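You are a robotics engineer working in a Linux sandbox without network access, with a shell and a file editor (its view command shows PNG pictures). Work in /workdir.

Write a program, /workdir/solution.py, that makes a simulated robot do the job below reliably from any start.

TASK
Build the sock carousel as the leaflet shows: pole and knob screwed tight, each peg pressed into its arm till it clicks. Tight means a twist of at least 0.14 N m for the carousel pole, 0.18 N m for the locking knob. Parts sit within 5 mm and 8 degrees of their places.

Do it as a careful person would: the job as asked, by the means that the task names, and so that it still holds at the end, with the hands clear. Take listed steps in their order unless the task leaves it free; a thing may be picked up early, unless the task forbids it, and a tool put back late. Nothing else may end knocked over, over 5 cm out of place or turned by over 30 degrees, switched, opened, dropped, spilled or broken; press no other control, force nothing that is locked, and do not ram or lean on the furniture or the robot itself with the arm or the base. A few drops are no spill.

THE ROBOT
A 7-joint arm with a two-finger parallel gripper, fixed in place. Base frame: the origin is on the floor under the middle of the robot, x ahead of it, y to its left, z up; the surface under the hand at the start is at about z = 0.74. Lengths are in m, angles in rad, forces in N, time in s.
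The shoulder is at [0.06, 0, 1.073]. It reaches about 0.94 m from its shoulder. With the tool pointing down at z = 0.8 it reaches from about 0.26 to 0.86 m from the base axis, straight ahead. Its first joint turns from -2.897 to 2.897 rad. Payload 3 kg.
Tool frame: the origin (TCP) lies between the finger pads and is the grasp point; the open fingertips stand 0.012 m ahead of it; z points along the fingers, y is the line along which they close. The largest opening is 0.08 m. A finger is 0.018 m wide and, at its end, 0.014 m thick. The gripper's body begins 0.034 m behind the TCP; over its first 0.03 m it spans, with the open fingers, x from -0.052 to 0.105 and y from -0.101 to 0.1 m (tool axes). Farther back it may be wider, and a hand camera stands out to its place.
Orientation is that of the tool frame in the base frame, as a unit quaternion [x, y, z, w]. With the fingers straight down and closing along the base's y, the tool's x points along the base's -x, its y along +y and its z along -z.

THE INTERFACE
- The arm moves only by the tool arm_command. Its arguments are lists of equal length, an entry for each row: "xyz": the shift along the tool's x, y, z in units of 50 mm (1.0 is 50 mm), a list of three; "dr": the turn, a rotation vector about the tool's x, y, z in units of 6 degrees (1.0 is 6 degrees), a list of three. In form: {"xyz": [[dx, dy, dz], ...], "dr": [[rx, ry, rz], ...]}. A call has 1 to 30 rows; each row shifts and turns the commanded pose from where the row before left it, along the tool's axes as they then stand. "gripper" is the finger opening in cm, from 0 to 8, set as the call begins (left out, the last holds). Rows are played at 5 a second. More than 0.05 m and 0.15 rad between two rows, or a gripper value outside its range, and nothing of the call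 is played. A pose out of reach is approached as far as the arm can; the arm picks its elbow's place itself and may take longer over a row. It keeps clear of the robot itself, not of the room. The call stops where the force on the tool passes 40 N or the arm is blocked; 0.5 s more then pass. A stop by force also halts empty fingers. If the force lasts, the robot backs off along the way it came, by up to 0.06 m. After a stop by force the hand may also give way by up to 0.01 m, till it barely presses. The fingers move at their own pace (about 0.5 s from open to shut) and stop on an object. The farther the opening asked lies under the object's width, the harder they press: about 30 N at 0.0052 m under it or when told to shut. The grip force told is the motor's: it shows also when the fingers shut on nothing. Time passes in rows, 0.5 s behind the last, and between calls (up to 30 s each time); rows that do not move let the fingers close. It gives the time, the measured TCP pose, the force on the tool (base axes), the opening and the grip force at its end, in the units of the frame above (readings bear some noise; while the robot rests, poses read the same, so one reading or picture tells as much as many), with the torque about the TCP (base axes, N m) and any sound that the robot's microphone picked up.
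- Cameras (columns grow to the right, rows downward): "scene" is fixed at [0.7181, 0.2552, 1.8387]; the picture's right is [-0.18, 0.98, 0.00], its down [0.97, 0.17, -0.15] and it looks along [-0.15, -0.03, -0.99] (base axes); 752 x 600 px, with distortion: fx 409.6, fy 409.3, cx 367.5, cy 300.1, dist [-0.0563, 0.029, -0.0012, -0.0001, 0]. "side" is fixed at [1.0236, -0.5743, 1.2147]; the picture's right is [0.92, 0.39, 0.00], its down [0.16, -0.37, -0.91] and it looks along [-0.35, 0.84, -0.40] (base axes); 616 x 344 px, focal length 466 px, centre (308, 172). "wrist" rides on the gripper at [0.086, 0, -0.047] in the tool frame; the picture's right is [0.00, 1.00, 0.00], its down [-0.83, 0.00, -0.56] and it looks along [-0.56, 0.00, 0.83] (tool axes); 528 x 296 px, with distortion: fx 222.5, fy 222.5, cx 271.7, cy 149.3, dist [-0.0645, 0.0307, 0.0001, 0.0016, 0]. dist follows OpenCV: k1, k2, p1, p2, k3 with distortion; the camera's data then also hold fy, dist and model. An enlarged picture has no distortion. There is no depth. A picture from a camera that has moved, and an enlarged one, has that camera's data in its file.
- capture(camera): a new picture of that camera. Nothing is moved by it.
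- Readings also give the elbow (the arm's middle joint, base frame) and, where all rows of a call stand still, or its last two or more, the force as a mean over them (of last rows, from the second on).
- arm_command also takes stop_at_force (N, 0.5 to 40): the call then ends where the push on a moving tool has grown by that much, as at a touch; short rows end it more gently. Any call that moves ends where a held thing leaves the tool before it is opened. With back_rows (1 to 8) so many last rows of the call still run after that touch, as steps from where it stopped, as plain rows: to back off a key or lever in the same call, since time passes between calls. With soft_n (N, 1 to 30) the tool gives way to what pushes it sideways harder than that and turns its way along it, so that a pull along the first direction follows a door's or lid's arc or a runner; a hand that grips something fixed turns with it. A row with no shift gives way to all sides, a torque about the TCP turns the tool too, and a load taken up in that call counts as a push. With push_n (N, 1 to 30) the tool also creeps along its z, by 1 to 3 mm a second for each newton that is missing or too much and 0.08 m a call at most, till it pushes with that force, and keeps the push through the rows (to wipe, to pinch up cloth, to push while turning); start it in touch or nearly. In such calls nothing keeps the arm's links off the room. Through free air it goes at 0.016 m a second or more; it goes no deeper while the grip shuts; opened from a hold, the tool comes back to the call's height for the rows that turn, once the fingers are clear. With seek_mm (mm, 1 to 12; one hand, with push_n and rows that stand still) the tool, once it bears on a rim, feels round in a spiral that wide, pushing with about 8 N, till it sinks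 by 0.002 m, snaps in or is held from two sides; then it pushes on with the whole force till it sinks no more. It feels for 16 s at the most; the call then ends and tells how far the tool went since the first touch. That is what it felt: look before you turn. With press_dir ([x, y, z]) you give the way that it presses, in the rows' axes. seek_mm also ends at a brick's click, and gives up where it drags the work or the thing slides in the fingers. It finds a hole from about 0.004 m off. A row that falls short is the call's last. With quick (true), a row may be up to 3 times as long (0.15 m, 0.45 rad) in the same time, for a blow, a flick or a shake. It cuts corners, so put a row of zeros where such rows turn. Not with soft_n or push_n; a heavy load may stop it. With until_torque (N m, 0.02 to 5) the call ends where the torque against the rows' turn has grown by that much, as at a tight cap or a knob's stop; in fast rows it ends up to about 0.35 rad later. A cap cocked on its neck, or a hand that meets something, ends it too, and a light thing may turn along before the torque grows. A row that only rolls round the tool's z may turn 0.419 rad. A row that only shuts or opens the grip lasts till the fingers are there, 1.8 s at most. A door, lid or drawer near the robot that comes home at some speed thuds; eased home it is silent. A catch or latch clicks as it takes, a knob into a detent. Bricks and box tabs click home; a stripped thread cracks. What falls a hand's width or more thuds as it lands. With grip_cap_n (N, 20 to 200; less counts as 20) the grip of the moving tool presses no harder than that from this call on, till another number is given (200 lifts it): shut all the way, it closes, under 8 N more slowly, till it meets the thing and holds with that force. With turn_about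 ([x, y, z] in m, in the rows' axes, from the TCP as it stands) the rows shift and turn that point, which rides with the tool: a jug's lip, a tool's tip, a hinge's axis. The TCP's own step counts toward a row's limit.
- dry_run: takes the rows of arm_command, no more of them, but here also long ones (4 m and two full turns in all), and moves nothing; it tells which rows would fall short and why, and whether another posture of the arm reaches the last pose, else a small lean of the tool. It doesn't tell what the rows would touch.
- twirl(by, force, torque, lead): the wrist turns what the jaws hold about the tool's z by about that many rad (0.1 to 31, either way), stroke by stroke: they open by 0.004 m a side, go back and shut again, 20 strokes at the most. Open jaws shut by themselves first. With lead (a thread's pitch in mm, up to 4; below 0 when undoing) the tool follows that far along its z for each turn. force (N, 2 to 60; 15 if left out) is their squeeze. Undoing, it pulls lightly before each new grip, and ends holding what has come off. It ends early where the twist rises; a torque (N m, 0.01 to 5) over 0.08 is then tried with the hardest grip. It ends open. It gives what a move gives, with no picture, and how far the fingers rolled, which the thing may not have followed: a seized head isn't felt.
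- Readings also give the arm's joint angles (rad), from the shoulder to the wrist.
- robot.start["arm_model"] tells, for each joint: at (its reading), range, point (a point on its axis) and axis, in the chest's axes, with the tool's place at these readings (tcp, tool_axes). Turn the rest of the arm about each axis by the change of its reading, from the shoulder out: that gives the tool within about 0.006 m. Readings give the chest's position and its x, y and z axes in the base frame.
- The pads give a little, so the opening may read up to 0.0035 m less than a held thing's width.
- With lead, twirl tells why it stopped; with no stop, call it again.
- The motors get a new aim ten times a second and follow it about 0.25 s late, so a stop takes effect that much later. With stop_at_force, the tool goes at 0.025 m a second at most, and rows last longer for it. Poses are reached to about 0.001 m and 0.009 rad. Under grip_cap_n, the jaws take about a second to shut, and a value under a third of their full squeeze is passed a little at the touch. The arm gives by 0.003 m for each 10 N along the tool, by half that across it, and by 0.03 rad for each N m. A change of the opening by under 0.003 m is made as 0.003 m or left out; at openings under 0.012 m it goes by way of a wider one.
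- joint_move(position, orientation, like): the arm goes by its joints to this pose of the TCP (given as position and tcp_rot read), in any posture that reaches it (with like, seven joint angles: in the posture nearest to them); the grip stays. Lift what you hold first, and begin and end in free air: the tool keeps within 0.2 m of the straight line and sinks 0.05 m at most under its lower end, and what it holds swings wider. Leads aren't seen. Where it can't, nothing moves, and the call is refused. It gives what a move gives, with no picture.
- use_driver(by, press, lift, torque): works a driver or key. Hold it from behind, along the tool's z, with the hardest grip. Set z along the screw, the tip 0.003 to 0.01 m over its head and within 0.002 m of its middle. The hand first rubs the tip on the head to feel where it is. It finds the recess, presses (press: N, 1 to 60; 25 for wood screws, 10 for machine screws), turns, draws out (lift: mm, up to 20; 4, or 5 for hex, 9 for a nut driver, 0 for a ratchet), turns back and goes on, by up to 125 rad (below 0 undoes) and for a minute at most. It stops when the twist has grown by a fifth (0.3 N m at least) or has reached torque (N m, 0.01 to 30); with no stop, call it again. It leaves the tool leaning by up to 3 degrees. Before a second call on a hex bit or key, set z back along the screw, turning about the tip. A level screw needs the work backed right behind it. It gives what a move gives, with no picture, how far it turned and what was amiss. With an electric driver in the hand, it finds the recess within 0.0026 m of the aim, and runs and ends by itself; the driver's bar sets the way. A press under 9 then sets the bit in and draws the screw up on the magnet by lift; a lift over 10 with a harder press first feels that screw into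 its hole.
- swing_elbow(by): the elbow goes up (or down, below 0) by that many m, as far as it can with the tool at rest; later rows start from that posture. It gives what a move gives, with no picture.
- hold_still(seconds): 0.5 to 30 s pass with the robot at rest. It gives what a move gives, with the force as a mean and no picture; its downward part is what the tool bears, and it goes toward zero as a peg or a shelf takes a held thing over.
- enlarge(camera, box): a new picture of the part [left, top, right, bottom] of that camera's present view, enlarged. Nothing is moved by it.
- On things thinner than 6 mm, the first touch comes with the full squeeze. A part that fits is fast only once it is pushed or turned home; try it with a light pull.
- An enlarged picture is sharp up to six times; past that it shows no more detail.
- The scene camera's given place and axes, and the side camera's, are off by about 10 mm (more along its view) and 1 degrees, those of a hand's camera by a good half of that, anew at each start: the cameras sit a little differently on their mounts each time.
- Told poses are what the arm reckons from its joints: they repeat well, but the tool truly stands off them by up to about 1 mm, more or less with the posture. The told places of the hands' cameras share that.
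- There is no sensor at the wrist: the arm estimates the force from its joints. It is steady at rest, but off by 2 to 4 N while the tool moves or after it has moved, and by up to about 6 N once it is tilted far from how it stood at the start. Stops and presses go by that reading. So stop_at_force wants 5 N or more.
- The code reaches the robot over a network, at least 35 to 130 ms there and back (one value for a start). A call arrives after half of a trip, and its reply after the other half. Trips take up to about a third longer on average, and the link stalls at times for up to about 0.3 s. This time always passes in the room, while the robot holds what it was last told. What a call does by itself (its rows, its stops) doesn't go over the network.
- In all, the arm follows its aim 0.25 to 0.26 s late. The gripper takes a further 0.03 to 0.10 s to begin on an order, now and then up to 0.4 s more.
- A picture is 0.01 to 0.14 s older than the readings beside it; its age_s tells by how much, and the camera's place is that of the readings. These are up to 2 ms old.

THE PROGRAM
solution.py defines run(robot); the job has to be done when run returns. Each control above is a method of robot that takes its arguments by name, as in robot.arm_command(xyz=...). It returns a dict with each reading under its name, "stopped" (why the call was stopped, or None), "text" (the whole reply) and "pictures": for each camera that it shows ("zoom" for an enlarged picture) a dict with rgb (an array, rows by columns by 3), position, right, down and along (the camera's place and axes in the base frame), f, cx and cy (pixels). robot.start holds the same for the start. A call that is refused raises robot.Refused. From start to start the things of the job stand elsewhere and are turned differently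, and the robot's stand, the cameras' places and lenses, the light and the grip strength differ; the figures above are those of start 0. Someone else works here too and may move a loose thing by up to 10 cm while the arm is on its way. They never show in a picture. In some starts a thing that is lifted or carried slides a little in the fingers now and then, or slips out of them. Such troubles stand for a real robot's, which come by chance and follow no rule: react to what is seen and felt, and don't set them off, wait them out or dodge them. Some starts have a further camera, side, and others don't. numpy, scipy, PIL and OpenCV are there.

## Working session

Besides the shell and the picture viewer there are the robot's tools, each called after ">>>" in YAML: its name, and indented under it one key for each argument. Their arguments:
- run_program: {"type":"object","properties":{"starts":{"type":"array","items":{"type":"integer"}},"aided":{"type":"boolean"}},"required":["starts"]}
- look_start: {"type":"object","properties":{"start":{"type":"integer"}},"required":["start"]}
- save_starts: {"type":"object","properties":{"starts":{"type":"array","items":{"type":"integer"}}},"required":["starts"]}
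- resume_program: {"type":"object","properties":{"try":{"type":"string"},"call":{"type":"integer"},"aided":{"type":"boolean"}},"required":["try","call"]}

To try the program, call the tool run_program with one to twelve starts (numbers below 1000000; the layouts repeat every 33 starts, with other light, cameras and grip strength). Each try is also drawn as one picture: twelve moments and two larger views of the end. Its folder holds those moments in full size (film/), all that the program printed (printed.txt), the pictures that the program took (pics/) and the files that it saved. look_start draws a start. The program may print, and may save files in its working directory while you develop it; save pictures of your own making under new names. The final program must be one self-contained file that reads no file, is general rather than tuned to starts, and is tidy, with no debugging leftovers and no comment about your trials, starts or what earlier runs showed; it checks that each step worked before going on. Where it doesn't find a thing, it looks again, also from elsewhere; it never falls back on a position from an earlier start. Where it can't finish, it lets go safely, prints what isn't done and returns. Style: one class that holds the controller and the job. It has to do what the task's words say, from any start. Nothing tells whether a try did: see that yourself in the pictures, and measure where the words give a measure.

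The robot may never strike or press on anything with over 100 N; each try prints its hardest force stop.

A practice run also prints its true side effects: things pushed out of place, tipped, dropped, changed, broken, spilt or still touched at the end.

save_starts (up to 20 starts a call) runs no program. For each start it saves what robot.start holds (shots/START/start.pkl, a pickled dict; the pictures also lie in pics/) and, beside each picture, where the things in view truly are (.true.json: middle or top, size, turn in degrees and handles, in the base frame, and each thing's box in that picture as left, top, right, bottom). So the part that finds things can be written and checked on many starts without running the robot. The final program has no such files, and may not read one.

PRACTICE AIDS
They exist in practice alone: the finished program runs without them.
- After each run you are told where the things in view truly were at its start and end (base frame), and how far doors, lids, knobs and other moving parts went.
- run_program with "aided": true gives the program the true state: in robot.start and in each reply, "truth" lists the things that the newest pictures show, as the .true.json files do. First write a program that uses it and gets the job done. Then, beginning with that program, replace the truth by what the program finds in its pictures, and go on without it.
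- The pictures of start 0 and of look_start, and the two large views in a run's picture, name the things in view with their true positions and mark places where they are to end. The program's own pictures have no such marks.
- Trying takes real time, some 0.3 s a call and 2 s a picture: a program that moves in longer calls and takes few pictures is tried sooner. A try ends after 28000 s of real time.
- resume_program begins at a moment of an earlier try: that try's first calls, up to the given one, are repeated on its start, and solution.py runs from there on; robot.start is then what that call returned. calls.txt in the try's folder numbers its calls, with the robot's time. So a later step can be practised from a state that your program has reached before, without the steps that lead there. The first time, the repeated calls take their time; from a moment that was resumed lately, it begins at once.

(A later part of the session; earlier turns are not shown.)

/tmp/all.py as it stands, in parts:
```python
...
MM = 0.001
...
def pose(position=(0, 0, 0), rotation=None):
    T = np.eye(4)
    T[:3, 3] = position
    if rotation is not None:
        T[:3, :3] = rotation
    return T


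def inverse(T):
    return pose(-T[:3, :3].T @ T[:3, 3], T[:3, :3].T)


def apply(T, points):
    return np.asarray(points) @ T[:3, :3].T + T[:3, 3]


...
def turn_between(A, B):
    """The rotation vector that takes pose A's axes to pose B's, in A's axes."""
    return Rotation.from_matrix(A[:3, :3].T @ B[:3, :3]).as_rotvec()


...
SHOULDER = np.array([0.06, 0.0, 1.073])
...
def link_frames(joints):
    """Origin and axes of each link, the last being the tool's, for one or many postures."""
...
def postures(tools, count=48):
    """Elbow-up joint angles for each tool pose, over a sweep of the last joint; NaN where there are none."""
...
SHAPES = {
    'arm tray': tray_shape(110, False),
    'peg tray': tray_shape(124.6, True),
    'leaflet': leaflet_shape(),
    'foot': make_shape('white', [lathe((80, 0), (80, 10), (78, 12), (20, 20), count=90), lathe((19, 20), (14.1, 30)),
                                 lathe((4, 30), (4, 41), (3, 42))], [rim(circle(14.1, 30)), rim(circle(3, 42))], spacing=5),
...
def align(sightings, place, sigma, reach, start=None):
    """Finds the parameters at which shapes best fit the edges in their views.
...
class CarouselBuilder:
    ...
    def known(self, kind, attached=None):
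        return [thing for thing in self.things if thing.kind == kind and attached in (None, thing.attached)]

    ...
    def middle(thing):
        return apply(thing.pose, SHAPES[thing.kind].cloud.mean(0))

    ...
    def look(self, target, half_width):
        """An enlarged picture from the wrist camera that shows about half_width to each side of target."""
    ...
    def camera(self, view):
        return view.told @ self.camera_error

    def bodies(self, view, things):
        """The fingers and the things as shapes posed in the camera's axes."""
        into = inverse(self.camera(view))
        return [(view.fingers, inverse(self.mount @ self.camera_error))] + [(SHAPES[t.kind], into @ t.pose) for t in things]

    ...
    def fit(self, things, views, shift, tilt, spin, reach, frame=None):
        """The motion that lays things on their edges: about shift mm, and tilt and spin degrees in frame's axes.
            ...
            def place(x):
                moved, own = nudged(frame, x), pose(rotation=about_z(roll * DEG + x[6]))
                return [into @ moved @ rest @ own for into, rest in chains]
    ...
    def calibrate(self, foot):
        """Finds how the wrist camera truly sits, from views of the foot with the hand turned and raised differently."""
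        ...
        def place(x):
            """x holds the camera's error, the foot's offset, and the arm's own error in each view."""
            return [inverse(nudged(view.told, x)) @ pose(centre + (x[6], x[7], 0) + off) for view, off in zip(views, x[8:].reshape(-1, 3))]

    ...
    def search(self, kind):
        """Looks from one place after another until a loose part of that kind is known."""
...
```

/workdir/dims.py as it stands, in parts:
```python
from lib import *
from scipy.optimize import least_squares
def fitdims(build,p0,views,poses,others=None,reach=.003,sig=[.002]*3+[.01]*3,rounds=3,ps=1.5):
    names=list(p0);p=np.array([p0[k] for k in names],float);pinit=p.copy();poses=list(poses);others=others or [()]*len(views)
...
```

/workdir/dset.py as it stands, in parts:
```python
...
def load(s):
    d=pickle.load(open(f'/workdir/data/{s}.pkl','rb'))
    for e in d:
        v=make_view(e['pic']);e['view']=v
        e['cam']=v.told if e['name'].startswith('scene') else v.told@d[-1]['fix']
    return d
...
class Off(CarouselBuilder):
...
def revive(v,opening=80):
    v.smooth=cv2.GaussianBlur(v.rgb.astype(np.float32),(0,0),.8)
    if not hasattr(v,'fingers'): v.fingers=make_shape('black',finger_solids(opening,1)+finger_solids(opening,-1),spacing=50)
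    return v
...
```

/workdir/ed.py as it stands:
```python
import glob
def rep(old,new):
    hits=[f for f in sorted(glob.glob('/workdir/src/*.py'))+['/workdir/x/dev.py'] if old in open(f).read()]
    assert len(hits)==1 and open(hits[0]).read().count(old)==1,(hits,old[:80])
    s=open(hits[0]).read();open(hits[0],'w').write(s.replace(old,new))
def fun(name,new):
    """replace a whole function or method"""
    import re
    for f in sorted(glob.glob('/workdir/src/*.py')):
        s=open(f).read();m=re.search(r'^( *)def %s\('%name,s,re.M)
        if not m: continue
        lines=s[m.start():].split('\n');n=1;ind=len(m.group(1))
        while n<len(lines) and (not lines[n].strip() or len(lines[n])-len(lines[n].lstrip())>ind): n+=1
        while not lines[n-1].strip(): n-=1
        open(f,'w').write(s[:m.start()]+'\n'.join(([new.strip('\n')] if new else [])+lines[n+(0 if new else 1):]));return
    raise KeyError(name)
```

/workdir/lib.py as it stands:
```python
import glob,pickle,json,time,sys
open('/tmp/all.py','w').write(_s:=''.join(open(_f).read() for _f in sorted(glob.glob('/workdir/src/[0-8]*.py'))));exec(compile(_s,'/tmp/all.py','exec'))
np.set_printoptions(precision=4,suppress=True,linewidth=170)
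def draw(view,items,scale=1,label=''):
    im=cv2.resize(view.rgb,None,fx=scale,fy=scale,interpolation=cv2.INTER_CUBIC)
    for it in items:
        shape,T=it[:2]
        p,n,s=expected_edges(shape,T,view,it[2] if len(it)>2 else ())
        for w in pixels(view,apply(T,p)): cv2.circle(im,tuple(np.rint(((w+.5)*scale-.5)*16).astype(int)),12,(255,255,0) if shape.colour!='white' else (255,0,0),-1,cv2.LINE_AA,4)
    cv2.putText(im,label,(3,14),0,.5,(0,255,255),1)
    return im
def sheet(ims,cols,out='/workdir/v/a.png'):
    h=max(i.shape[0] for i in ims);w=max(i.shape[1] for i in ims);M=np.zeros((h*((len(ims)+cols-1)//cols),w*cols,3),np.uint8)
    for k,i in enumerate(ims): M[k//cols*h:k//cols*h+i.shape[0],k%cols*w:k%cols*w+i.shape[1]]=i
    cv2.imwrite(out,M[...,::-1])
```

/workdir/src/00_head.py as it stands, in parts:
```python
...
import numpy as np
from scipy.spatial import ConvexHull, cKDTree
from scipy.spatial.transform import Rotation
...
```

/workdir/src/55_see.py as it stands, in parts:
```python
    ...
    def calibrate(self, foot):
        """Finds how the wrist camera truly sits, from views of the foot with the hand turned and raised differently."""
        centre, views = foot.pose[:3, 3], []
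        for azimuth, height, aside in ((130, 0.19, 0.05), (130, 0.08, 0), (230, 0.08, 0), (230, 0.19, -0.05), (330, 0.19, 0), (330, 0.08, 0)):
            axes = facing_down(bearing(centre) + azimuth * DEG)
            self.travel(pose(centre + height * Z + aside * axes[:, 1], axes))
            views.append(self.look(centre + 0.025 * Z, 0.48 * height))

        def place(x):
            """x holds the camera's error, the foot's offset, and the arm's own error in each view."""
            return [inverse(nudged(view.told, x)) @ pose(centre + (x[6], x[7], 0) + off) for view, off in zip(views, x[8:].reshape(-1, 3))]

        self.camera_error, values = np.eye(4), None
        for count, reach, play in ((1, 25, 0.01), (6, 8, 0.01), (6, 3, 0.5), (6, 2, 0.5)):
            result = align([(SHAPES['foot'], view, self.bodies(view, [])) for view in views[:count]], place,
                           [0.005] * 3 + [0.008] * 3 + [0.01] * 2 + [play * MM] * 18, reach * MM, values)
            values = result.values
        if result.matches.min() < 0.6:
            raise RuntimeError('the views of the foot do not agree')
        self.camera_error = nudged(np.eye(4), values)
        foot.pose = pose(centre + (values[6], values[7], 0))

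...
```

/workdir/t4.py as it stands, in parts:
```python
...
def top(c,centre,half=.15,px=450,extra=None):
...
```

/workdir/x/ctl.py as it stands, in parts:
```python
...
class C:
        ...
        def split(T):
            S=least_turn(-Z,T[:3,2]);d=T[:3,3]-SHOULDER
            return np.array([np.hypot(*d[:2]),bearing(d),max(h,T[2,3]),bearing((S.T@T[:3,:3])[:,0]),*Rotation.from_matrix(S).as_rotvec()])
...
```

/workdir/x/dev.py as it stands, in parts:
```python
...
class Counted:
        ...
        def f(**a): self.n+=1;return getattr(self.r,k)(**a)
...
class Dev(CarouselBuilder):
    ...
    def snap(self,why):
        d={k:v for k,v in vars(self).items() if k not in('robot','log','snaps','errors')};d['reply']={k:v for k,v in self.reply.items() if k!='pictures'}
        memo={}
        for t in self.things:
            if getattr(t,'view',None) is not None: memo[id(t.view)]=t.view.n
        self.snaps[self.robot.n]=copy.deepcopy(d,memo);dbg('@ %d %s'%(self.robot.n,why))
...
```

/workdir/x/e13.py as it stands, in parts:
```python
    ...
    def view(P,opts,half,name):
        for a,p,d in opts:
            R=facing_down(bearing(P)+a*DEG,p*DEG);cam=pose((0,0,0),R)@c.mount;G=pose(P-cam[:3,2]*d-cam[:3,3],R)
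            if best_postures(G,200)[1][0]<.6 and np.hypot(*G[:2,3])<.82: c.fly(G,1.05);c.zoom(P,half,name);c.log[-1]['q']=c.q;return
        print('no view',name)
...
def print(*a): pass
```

```bash
cd /workdir && cat > /tmp/e.py <<'E'
from ed import *
rep('''        self.camera_error, values = np.eye(4), None
        for count, reach, play in ((1, 25, 0.01), (6, 8, 0.01), (6, 3, 0.5), (6, 2, 0.5)):
            result = align([(SHAPES['foot'], view, self.bodies(view, [])) for view in views[:count]], place,
                           [0.005] * 3 + [0.008] * 3 + [0.01] * 2 + [play * MM] * 18, reach * MM, values)
            values = result.values
''','''        sigma = np.array([0.006] * 3 + [0.008] * 3 + [0.02] * 2 + [0.0005] * 18)
        values = least_squares(lambda x: np.append((np.array(place(x))[:, :3, 3] - seen) / MM, x / sigma), 0 * sigma, x_scale=sigma).x
        for reach in (3 * MM, 2 * MM):
            result = align([(SHAPES['foot'], view, self.bodies(view, [])) for view in views], place, sigma, reach, values)
            values = result.values
''')
rep('''        centre, views = foot.pose[:3, 3], []
''','''        centre, views, seen = foot.pose[:3, 3], [], []
''')
rep('''            views.append(self.look(centre + 0.025 * Z, 0.48 * height))
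''','''            views.append(self.look(centre + 0.025 * Z, 0.48 * height))
            for slack in (15, 5):
                foot.pose = self.fit([foot], views[-1:], slack, 0.01, 0.01, 2 * slack).motion @ foot.pose
            seen.append(apply(inverse(self.camera(views[-1])), foot.pose[:3, 3]))
''')
rep("from scipy.spatial import ConvexHull","from scipy.optimize import least_squares\nfrom scipy.spatial import ConvexHull")
E
PYTHONPATH=. python3 /tmp/e.py; cat > tc.py <<'E'
from dset import *
for run in sorted(glob.glob('runs/02[56]_start*')):
  L=pickle.load(open(run+'/log.pkl','rb'));lines=open(run+'/debug.txt').read().split('> calibrate')[1:]
  for l in lines[:6]:
    n=int(l.split('look ')[1].split()[0]);views=[revive(L[k]['view']) for k in range(n,n+6)]
    c=Off();c.things=[Record(kind=k,pose=T) for k,T in L[n]['things']];c.travel=lambda g:0;c.look=lambda *a:views.pop(0);f=[t for t in c.things if t.kind=='foot'][0];t0=time.time()
    try: c.calibrate(f);print(run[5:],np.round(c.camera_error[:3,3]*1e3,1),np.round(turn_between(np.eye(4),c.camera_error)*1e3),np.round(f.pose[:2,3]*1e3,1),round(time.time()-t0))
    except RuntimeError: print(run,'FAIL')
E
OMP_NUM_THREADS=1 python3 tc.py | sed 's/  */ /g'
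```

```text
025_start1 [-4.7 0.3 4.1] [-7. -2. -5.] [304. 587.4] 1
025_start11 [ 0.4 -4.5 -4.2] [ -4. -11. -10.] [468.2 412.5] 1
025_start2 [-4.4 4.8 -6.4] [-14. -4. 7.] [345.1 492.4] 1
025_start2 [-4.9 5.5 -6.3] [-11. -3. 6.] [345.4 492.5] 1
025_start3 [ 0.4 -2.4 -6.3] [-5. 9. 2.] [441.6 372.4] 1
runs/025_start4 FAIL
025_start4 [2.8 0.5 5.3] [-6. -0. -3.] [457.4 246.4] 1
025_start6 [ 7.3 -2.7 7. ] [-12. -1. 1.] [365.9 599. ] 1
026_start0 [2.8 4.3 3.7] [-8. 5. -3.] [609.9 243.1] 1
026_start10 [ 1.2 -2.5 6.3] [ 3. 5. -6.] [632.9 331.4] 1
026_start17 [-4.8 4.4 12.3] [-8. -4. 1.] [471.8 352.7] 1
026_start17 [-4.9 4.5 12.4] [-7. -3. -0.] [471.7 352.7] 1
026_start17 [-4.6 4.4 12.4] [-8. -4. 2.] [471.7 352.6] 1
026_start17 [-4.8 4.4 12.3] [-8. -3. 1.] [471.5 352.7] 1
026_start17 [-4.6 4.4 12.4] [-8. -3. 1.] [471.7 352.8] 1
026_start17 [-4.8 4.3 12.3] [-8. -3. 1.] [471.6 352.7] 1
026_start18 [-4.1 -4. 1.7] [ 3. -10. -9.] [576.3 135.4] 1
026_start34 [ 0.9 -4.8 -13.3] [-2. 4. 5.] [304.7 587.3] 1
026_start34 [ 0.7 -4.9 -13.3] [-2. 4. 4.] [304.7 587.2] 1
026_start34 [ 0.6 -4.6 -13.4] [-2. 5. 4.] [304.8 587.2] 1
runs/026_start5 FAIL
026_start5 [-2.3 2.4 -9.7] [-18. -2. 5.] [630.7 219.2] 1
026_start7 [ 3.6 -0.9 -3.1] [ 4. -1. 2.] [483.9 410.6] 1
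026_start9 [-1.2 6.8 7. ] [-2. -2. -2.] [386.5 581.8] 1
026_start9 [-1.2 6.7 6.9] [-2. -2. -3.] [386.5 581.8] 1
026_start9 [-1.2 6.7 7. ] [-2. -3. -2.] [386.5 581.8] 1
026_start9 [-1.2 6.8 7. ] [-2. -2. -2.] [386.5 581.9] 1
026_start9 [-1.2 6.7 7. ] [-2. -2. -2.] [386.4 581.7] 1
```

```bash
cd /workdir && for s in 0 18 5 7; do echo "== $s"; awk '/^> screw_knob/{f=1} f' runs/026_start$s/debug.txt | grep "  plan\|^!\|^@ .* [1-9][0-9]*$\|^> press\|^> put" | sed 's/  */ /g; s/RuntimeError(.the//; s/in_hand.*//; s/advance peg//; s/\. / /g; s/plan //' | cut -c1-75 | uniq | head -34 | tr '\n' ';' ; echo; done
```

```text
== 0
 peg [758 2 785.] c1.2 slant 0 lean 0 w22 o36 2 ; peg [759 3 785.] c0.7 slant 0 lean 0 w22 o36 2 ;> press_peg peg; peg [718 33 785.] c1.3 slant 0 lean 0 w22 o36 2 ; peg [717 33 785.] c0.6 slant 0 lean 0 w22 o36 2 ;> press_peg peg; peg [919 9 754.] c6.4 slant 38 lean 0 w22 o39 rough stage 2 ; peg [918 10 757.] c4.4 slant 31 lean 10 w22 o39 rough stage 2 ;> put_down; peg [420 476 756.] c1.0 slant 23 lean 0 w22 o36 2 ; peg [413 478 754.] c1.0 slant 15 lean 0 w22 o36 2 ; peg [413 479 754.] c1.0 slant 15 lean 0 w22 o36 2 ;> press_peg peg; peg [940 53 756.] c5.1 slant 30 lean 0 w22 o42 rough stage 2 ; peg [941 53 757.] c4.6 slant 30 lean 0 w22 o42 rough stage 2 ;> put_down; peg [434 487 757.] c0.8 slant 38 lean 0 w22 o36 2 ; peg [430 484 756.] c0.8 slant 38 lean 0 w22 o36 2 ; peg [430 484 755.] c0.8 slant 38 lean 0 w22 o36 2 ;> press_peg peg; shove [856 -25 771.] [ 0 -28 0.] -0.7073887008541;! pick  fingers do not get round the peg');@ 415  1; shove [856 -25 771.] [ 0 -28 0.] -0.39724739526849573; shove [856 -25 771.] [ 0 -28 0.] -0.42457634049870974; shove [856 -25 771.] [ 0 -28 0.] -0.3567253146584677; shove [856 -25 771.] [ 0 -28 0.] -0.652919736214019; shove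 [856 -25 765.] [ 0 -28 0.] -0.40519655990696457; shove [856 -25 771.] [ 0 -28 0.] -0.3317352400494016;! pick  fingers do not get round the peg');@ 431  2; shove [856 -25 771.] [ 0 -28 0.] -0.2538579265750788; shove [856 -25 771.] [ 0 -28 0.] 0.018130687435760517; shove [856 -25 765.] [ 0 -28 0.] -0.46077286789171124;
== 18
 peg [ 600 -102 785.] c1.2 slant 0 lean 0 w22 o36 2 ; peg [ 602 -103 785.] c0.7 slant 0 lean 0 w22 o36 2 ;> press_peg peg; peg [ 635 -139 785.] c1.1 slant 0 lean 0 w22 o36 2 ; peg [ 637 -140 785.] c0.7 slant 0 lean 0 w22 o36 2 ;> press_peg peg; peg [781 -86 755.] c1.5 slant 8 lean 0 w22 o36 2 ; peg [781 -85 755.] c1.1 slant 8 lean 0 w22 o36 2 ;> press_peg peg; peg [ 661 -199 758.] c4.9 slant 0 lean 0 w9 o23 stage 4 ; peg [ 661 -199 758.] c4.7 slant 0 lean 0 w9 o23 stage 4 ;> put_down; peg [759 -37 755.] c1.4 slant 23 lean 0 w22 o36 2 ; peg [759 -36 756.] c0.9 slant 23 lean 0 w22 o36 2 ;! pick  fingers do not get round the peg');@ 350  1; peg [759 -36 756.] c1.9 slant 16 lean -6 w22 o36 2 ; peg [759 -35 754.] c1.7 slant 16 lean -6 w22 o36 2 ;! pick  fingers do not get round the peg');@ 356  2; peg [759 -35 754.] c2.8 slant 14 lean 12 w22 o36 2 ; peg [759 -36 754.] c2.8 slant 6 lean 6 w22 o36 2 ;> press_peg peg; peg [ 928 -181 750.] c5.6 slant 38 lean 0 w60 o74 rough stage 2 ; peg [ 929 -181 752.] c5.0 slant 38 lean 0 w60 o74 rough stage 2 ;! pick  fingers did not close on the peg');@ 396  1; peg [ 929 -181 752.] c6.6 slant 38 lean 0 w60 o74 rough stage 2 ; shove [ 932 -160 768.] [ 0 -28 0.] -2.35289061526431; shove [ 932 -160 769.] [ 0 -28 0.] -2.1148323806236156;! pick  fingers do not get round the peg');@ 405  2; shove [ 932 -160 769.] [ 0 -28 0.] -2.040174018750793; shove [ 930 -161 769.] [ 14 -24 0.] -3.571733543961349;
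== 5
 peg [727 17 785.] c1.3 slant 0 lean 0 w22 o36 2 ; peg [728 18 785.] c0.7 slant 0 lean 0 w22 o36 2 ;> press_peg peg; peg [688 49 785.] c2.5 slant 30 lean 0 w22 o36 2 ; peg [690 48 785.] c1.9 slant 30 lean 0 w22 o36 2 ;> press_peg peg; peg [790 28 754.] c2.2 slant 15 lean 0 w22 o36 stage 2 ; peg [790 29 753.] c3.0 slant 10 lean -6 w22 o36 2 ; peg [789 29 753.] c2.8 slant 10 lean -6 w22 o36 2 ;> press_peg peg; peg [848 -27 753.] c4.7 slant 0 lean 0 w60 o74 rough stage 2 ; peg [848 -27 753.] c4.0 slant 0 lean 0 w60 o74 rough stage 2 ; peg [848 -27 753.] c4.1 slant 0 lean 0 w60 o74 rough stage 2 ;! pick  fingers did not close on the peg');@ 378  1; peg [848 -27 753.] c5.7 slant 0 lean 0 w60 o74 rough stage 2 ; peg [848 -27 753.] c5.6 slant 0 lean 0 w60 o74 rough stage 2 ; peg [848 -27 753.] c5.7 slant 0 lean 0 w60 o74 rough stage 2 ; peg [848 -27 753.] c5.6 slant 0 lean 0 w60 o74 rough stage 2 ; peg [848 -27 753.] c5.7 slant 0 lean 0 w60 o74 rough stage 2 ;! pick  fingers did not close on the peg');@ 395  2; peg [848 -27 753.] c6.3 slant 0 lean 0 w60 o74 rough stage 2 ; peg [829 -16 755.] c5.0 slant 8 lean 0 w60 o74 rough stage 2 ; peg [828 -17 753.] c5.1 slant 8 lean 0 w60 o74 rough stage 2 ;> put_down;! travel  peg is not in the fingers');@ 404  3; shove [829 -94 771.] [ 0 28 0.] -0.14188689837669316; shove [826 -92 771.] [ 7 27 0.] -0.29367360008788024; shove [828 -95 772.] [ 0 28 0.] -0.4159841351134472; shove [826 -91 771.] [ 7 27 0.] -0.7595570698593611; shove [827 -91 770.] [ 7 27 0.] -0.4573861969806754;! pick  fingers do not get round the peg');
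== 7
 peg [583 165 785.] c1.2 slant 0 lean 0 w22 o36 2 ; peg [585 166 785.] c0.7 slant 0 lean 0 w22 o36 2 ;> press_peg peg; peg [626 137 785.] c1.2 slant 0 lean 0 w22 o36 2 ; peg [625 137 785.] c0.7 slant 0 lean 0 w22 o36 2 ;> press_peg peg; peg [846 174 754.] c3.5 slant 14 lean 12 w22 o36 stage 2 ; peg [847 177 756.] c2.5 slant 10 lean -6 w22 o36 2 ; peg [846 176 754.] c2.6 slant 14 lean -12 w22 o36 2 ;> press_peg peg; peg [808 125 754.] c2.7 slant 14 lean 12 w22 o36 2 ; peg [808 125 753.] c2.3 slant 14 lean 12 w22 o36 2 ;> press_peg peg; shove [732 21 770.] [-20 20 0.] -1.245480014982248; peg [713 42 756.] c4.6 slant 0 lean 0 w60 o74 rough stage 2 ; peg [712 42 755.] c4.4 slant 0 lean 0 w60 o74 rough stage 2 ;! pick  fingers did not close on the peg');@ 388  1; peg [712 42 755.] c5.8 slant 0 lean 0 w60 o74 rough stage 2 ; peg [712 42 755.] c4.9 slant 15 lean 0 w60 o69 rough stage 2 ; peg [712 42 755.] c4.8 slant 15 lean 0 w60 o69 rough stage 2 ;! pick  fingers do not get round the peg');@ 404  2; peg [712 42 755.] c5.4 slant 23 lean 0 w60 o69 rough stage 2 ; peg [731 33 754.] c6.4 slant 0 lean 0 w60 o74 rough stage 4 ; peg [732 34 753.] c6.5 slant 0 lean 0 w60 o74 rough stage 4 ;! pick  fingers did not close on the peg');@ 417  3; peg [732 34 753.] c7.8 slant 0 lean 0 w60 o74 rough stage 4 ; peg [732 34 753.] c7.6 slant 0 lean 0 w60 o74 rough stage 4 ; peg [732 34 753.] c7.8 slant 0 lean 0 w60 o74 rough stage 4 ; peg [732 34 753.] c7.7 slant 0 lean 0 w60 o74 rough stage 4 ; peg [732 34 753.] c7.8 slant 0 lean 0 w60 o74 rough stage 4 ;! pick  fingers did not close on the peg');
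```

```bash
cd /workdir && cat > t6.py <<'E'
from t4 import *
ims=[];ims2=[]
for run,n in (('026_start0',415),('026_start18',396),('026_start5',378),('026_start7',388)):
    c=snap(run,n);tr=inverse(c.known('peg tray')[0].pose)
    for t in c.known('peg',False): print(run,np.round(apply(tr@t.pose,[(0,0,0),(0,0,.052)])*1e3).tolist(),np.linalg.norm(c.middle(t)[:2]-SHOULDER[:2]))
    t=c.known('peg',False)[0]
    ims.append(top(c,c.middle(t),.15,396));ims2.append(cv2.resize(t.view.rgb,(396,222)))
sheet(ims+ims2,4)
E
python3 t6.py; for s in 18 5 7; do grep -B4 "did not close" runs/026_start$s/debug.txt | grep -o " o 0\.[0-9]*\|^!" | tr '\n' ' '; echo; done; grep -B4 "^! pick" runs/026_start18/debug.txt | head -12 | cut -c1-250
```

```text
026_start0 [[51.0, -38.0, 10.0], [58.0, -89.0, 17.0]] 0.8033729697892023
026_start18 [[163.0, 112.0, 8.0], [191.0, 69.0, 13.0]] 0.8873548166007322
026_start5 [[33.0, -70.0, 7.0], [84.0, -65.0, 15.0]] 0.7879801544554387
026_start5 [[112.0, -131.0, 8.0], [78.0, -92.0, 15.0]] 0.7818208082638969
026_start7 [[114.0, -132.0, 10.0], [62.0, -132.0, 17.0]] 0.6538008875260464
 o 0.0741  o 0.0117  o 0.0738  o 0.0738 ! 
 o 0.0741  o 0.0248  o 0.0742  o 0.0742 !  o 0.0742  o 0.0099  o 0.0735  o 0.0735 ! 
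 o 0.0739  o 0.0249  o 0.0743  o 0.0743 !  o 0.0743  o 0.0249  o 0.0741  o 0.0741 !  o 0.0739  o 0.0386  o 0.0737  o 0.0737 !  o 0.0737  o 0.0249  o 0.0739  o 0.0737 ! 
  plan peg [759. -36. 756.] c0.9 slant 23 lean 0 w22 o36   2 in_hand [44.6  0.  32.7]
   .348 883.4 [758.4 -20.1 822.7] F [2.6, 1.0, 0.3] Mz -0.11 o 0.0366 q [0.1, 0.8, -0.1, 1.5, -0.4, 0.9, -1.2]
   .349 886.3 [765.5 -17.7 783.4] F [-0.1, 0.9, -1.2] Mz 0.0 o 0.0366 q [0.1, 0.9, -0.1, 1.5, -0.4, 0.8, -1.2] the forearm leant on something, up to 45 N hardest press of base, trunk or arm so far: 44 N stopped in row 6: the arm was blocked (forearm 
   .350 887.5 [756.9 -19.6 821.5] F [1.4, 0.8, -3.0] Mz -0.18 o 0.0366 q [0.1, 0.8, -0.1, 1.6, -0.4, 0.9, -1.2] the forearm leant on something, up to 9 N hardest press of base, trunk or arm so far: 44 N
! pick RuntimeError('the fingers do not get round the peg')
--
  plan peg [759. -35. 754.] c1.7 slant 16 lean -6 w22 o36   2 in_hand [-48.    0.7  26. ]
   .354 900.8 [758.6 -19.2 820.8] F [2.3, 0.9, -0.1] Mz 0.02 o 0.0366 q [0.4, 0.9, -0.5, 1.4, 0.1, 1.0, 1.6] hardest press of base, trunk or arm so far: 44 N
   .355 903.9 [765.4 -17.5 776.6] F [3.0, 1.5, -0.8] Mz -0.04 o 0.0366 q [0.4, 1.0, -0.4, 1.4, 0.2, 0.9, 1.6] the forearm leant on something, up to 35 N hardest press of base, trunk or arm so far: 44 N stopped in row 6: the arm was blocked (forearm o
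   .356 905.2 [758.4 -20.1 820.1] F [3.5, 1.4, -1.4] Mz 0.0 o 0.0366 q [0.4, 0.9, -0.5, 1.4, 0.1, 1.0, 1.6] the forearm leant on something, up to 11 N hardest press of base, trunk or arm so far: 44 N
! pick RuntimeError('the fingers do not get round the peg')
--
```

View /workdir/v/a.png

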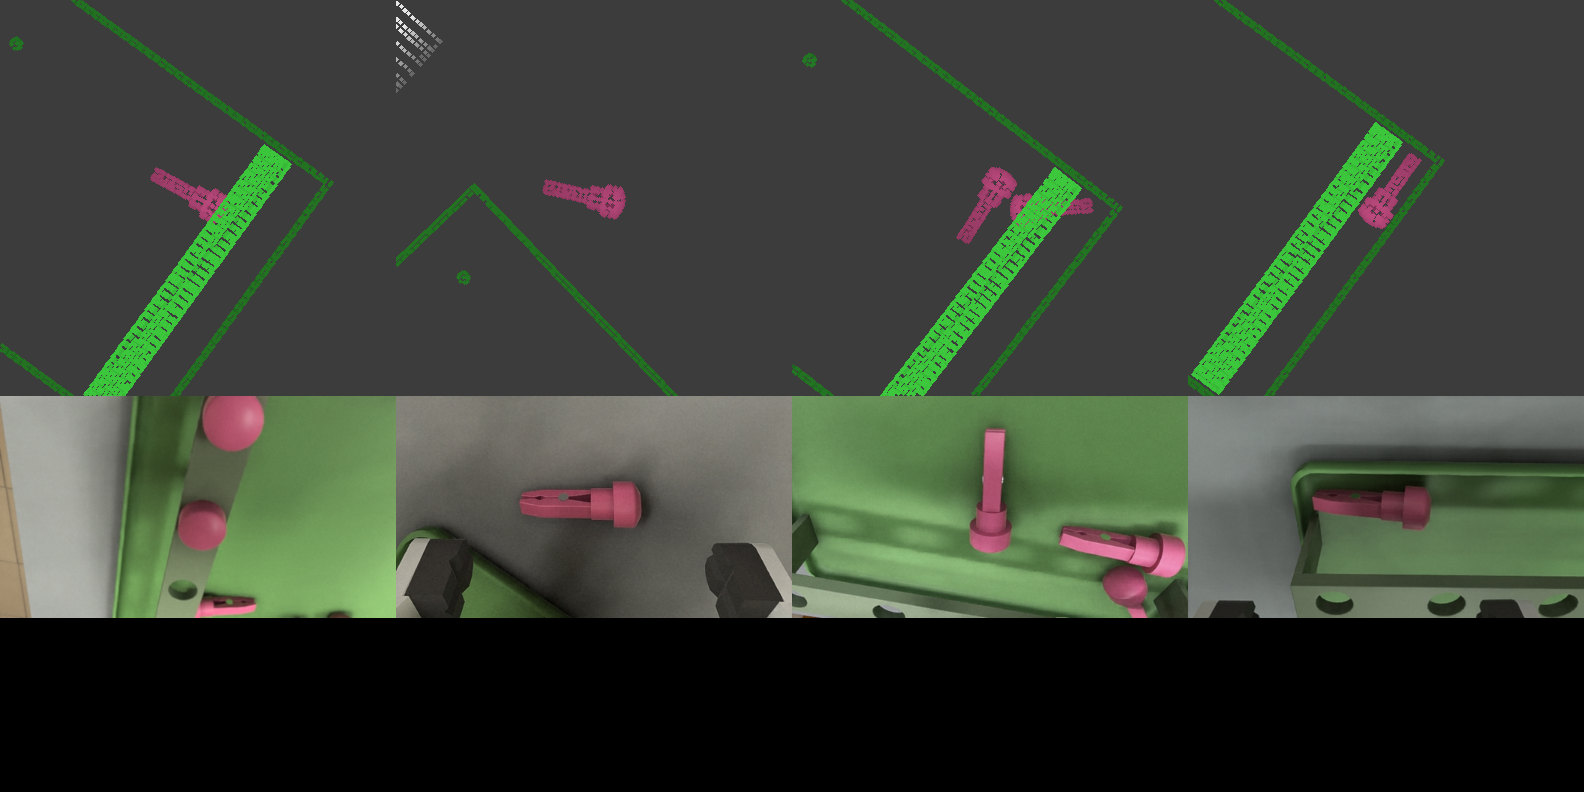

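```bash
cd /workdir && grep -c "leant" runs/02[56]_start*/debug.txt | grep -v ":0"; grep "leant" runs/026_start7/debug.txt runs/026_start10/debug.txt runs/026_start0/debug.txt runs/026_start5/debug.txt| cut -c6-230 | head; n=$(grep -n "^! tighten" runs/026_start7/debug.txt | head -1 | cut -d: -f1); sed -n "$((n-3)),$((n))p" runs/026_start7/debug.txt | cut -c1-250; grep -B3 "^! " runs/026_start10/debug.txt | cut -c1-200 | head -24
```

```text
runs/025_start4/debug.txt:3
runs/025_start6/debug.txt:2
runs/026_start18/debug.txt:7
   .71 191.5 [485.7 412.4 891.1] F [1.5, -0.3, 0.7] Mz 0.64 o 0.0308 q [0.9, 1.0, -0.2, 1.0, 0.1, 2.0, -0.1]
   .72 192.4 [485.7 412.3 891.1] F [-0.4, 1.1, 0.6] Mz 0.11 o 0.0498 q [0.9, 1.0, -0.2, 1.0, 0.1, 2.0, -0.1]
   .73 193.7 [502.  430.1 911.9] F [-0.7, 2.0, 0.8] Mz 0.15 o 0.0498 q [0.8, 1.3, -0.2, 0.5, 0.1, 2.3, -0.1] out of reach, approached as far as the arm can: row 1 (row 1: the arm is stretched; short by 0.013 m and 0.0 r
! tighten_pole RuntimeError('the hand was stopped on its way')
   .27 135.1 [925.1 -19.  777.7] F [-0.2, -2.8, -0.7] Mz 0.0 o 0.0 q [0.0, 1.3, -0.1, 1.0, -0.4, 0.2, -2.5]
   .28 136.7 [910.2   4.8 777.2] F [-0.6, -3.0, -1.1] Mz 0.03 o 0.0 q [0.1, 1.2, -0.2, 1.1, -0.5, 0.2, -2.4]
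   .29 138.3 [887.6  -9.2 822.1] F [-0.3, -1.4, -1.8] Mz -0.09 o 0.0 q [0.1, 1.0, -0.2, 1.4, -0.5, 0.1, -2.3]
! pick RuntimeError('the fingers do not get round the pole')
--
   .33 204.2 [930.9 -12.6 783.1] F [-1.3, -2.0, -1.2] Mz -0.13 o 0.0 q [-0.2, 1.3, 0.2, 0.9, -0.5, 0.2, -2.9]
   .34 205.9 [910.6   7.1 783. ] F [-1.5, -3.1, -0.7] Mz 0.05 o 0.0 q [-0.1, 1.2, 0.1, 1.1, -0.5, 0.1, -2.8]
   .35 207.5 [891.8 -12.9 827.9] F [-1.6, -3.2, -2.1] Mz -0.01 o 0.0 q [-0.2, 1.1, 0.1, 1.3, -0.5, 0.1, -2.8]
! pick RuntimeError('the fingers do not get round the pole')
--
   .115 512.4 [856.8 203.5 789.1] F [-1.3, -1.3, -1.4] Mz -0.08 o 0.0 q [0.4, 1.2, -0.2, 1.0, 0.2, 0.7, 0.2]
   .116 513.4 [856.8 203.6 789.1] F [-1.3, -1.3, -1.4] Mz -0.07 o 0.0381 q [0.4, 1.2, -0.2, 1.0, 0.2, 0.7, 0.2]
   .117 514.5 [857.1 203.5 849.3] F [-0.4, -1.0, -1.4] Mz -0.13 o 0.0381 q [0.4, 1.1, -0.2, 1.1, 0.2, 0.8, 0.2]
! pick RuntimeError('the fingers did not close on the hub')
--
> insert
> view_from 0.17
> travel
! travel RuntimeError('there is no free way for the hand')
--
> insert
> view_from 0.17
> travel
! travel RuntimeError('there is no free way for the hand')
```

```bash
cd /workdir && grep -h -B3 "leant" runs/025_start4/debug.txt runs/025_start6/debug.txt | grep -v "fit \|^> obs\|^> plan\|^<" | cut -c1-200; cat > t3.py <<'E'
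from dset import *
import re
for run in ['026_start18','025_start4','025_start6']:
    L=pickle.load(open(f'runs/{run}/log.pkl','rb'))
    for l in open(f'runs/{run}/debug.txt'):
        if l.startswith('look'): n=int(l.split()[1])
        if 'leant' in l:
            p=np.array(re.search(r'\[(.*?)\]',l).group(1).split(),float)*MM;q=np.array(eval(re.search(r'q (\[.*?\])',l).group(1)))
            T=pose(p,L[n]['tool'][:3,:3]);o=postures(T[None],2000)[0];d=np.nan_to_num(np.abs(o-q).max(1),nan=9);qq=o[d.argmin()]
            if d.min()>.06: qq=q
            F=link_frames(qq);F5=pose(*F[4])
            P=np.vstack([apply(T,SHAPES[k].cloud) for k,T in L[n]['things'] if T[2,3]>.8 or k=='leaflet']);loc=apply(inverse(F5),P)
            dist=np.linalg.norm(loc-np.clip(loc[:,2:],-.3,0)*Z,axis=1);k=np.argsort(dist)
            print(run,round(d.min(),2),np.round(loc[k[0]]*1e3),np.round(dist[k[0]]*1e3),[np.round(np.linalg.norm(loc-(0,s*.08,0),axis=1).min()*1e3) for s in (1,-1)])
E
python3 t3.py
```

```text
> travel
   .242 832.9 [715.4 124.  918. ] F [0.4, -0.6, -1.4] Mz 0.07 o 0.0074 q [0.9, 0.7, -0.8, 1.7, 0.5, 0.9, 0.3]
   .243 835.2 [703.1 158.2 792.4] F [1.2, 1.2, 0.0] Mz -0.1 o 0.0074 q [1.0, 1.0, -0.8, 1.7, 0.8, 0.8, 0.9]
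   .244 837.2 [704.2 159.6 765.4] F [-1.1, 0.7, -1.4] Mz -0.03 o 0.0074 q [0.9, 1.0, -0.7, 1.7, 0.8, 0.7, 0.9] the forearm leant on something, up to 18 N
> release
   .245 838.2 [704.8 159.5 765.6] F [-0.8, 0.8, -1.5] Mz -0.08 o 0.0205 q [0.9, 1.0, -0.8, 1.7, 0.8, 0.7, 0.9] the forearm leant on something, up to 19 N
   .246 839.3 [701.4 164.  809.2] F [-0.1, -0.2, -0.8] Mz 0.04 o 0.0205 q [1.0, 0.9, -0.8, 1.7, 0.7, 0.8, 0.9] the forearm leant on something, up to 19 N
--
   .359 1100.8 [748.4 499.  832.3] F [1.6, 0.5, -0.1] Mz -0.17 o 0.036 q [1.0, 1.3, -0.6, 0.9, -0.1, 0.7, -1.9]
   .360 1101.7 [750.2 498.9 831.1] F [1.2, 1.5, 0.3] Mz -0.22 o 0.036 q [1.0, 1.3, -0.6, 0.9, -0.1, 0.7, -1.9]
   .361 1102.5 [749.8 499.5 832.5] F [1.2, 1.5, 1.0] Mz -0.2 o 0.036 q [1.0, 1.3, -0.6, 0.9, -0.1, 0.7, -1.9]
   .362 1105.4 [753.9 497.7 789.3] F [-0.8, 0.6, 0.0] Mz -0.22 o 0.036 q [0.9, 1.4, -0.5, 0.8, -0.1, 0.7, -1.9] the forearm leant on something, up to 27 N stopped in row 6: the arm was blocked (forear
   .363 1106.2 [748.9 500.7 830.2] F [0.9, -0.2, -0.7] Mz -0.1 o 0.036 q [1.0, 1.3, -0.5, 0.9, -0.1, 0.7, -1.9] the forearm leant on something, up to 5 N
026_start18 0.04 [-8. 80. 67.] 105.0 [np.float64(51.0), np.float64(148.0)]
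026_start18 0.05 [123.  35.  32.] 132.0 [np.float64(77.0), np.float64(170.0)]
026_start18 0.05 [28. 83. 43.] 98.0 [np.float64(47.0), np.float64(134.0)]
026_start18 0.05 [60. 97. 69.] 133.0 [np.float64(90.0), np.float64(163.0)]
026_start18 0.29 [  16.   70. -138.] 72.0 [np.float64(115.0), np.float64(200.0)]
026_start18 0.32 [  40.   75. -134.] 85.0 [np.float64(125.0), np.float64(206.0)]
026_start18 0.3 [ 69.  61. -52.] 92.0 [np.float64(78.0), np.float64(165.0)]
025_start4 2.49 [39. 41. 20.] 60.0 [np.float64(46.0), np.float64(97.0)]
025_start4 2.49 [72. 76. 13.] 106.0 [np.float64(71.0), np.float64(129.0)]
025_start4 2.47 [95. 28. 63.] 117.0 [np.float64(120.0), np.float64(156.0)]
025_start6 0.27 [-24. 114. -70.] 116.0 [np.float64(70.0), np.float64(206.0)]
025_start6 0.13 [ 22.  90. -37.] 92.0 [np.float64(37.0), np.float64(175.0)]
```

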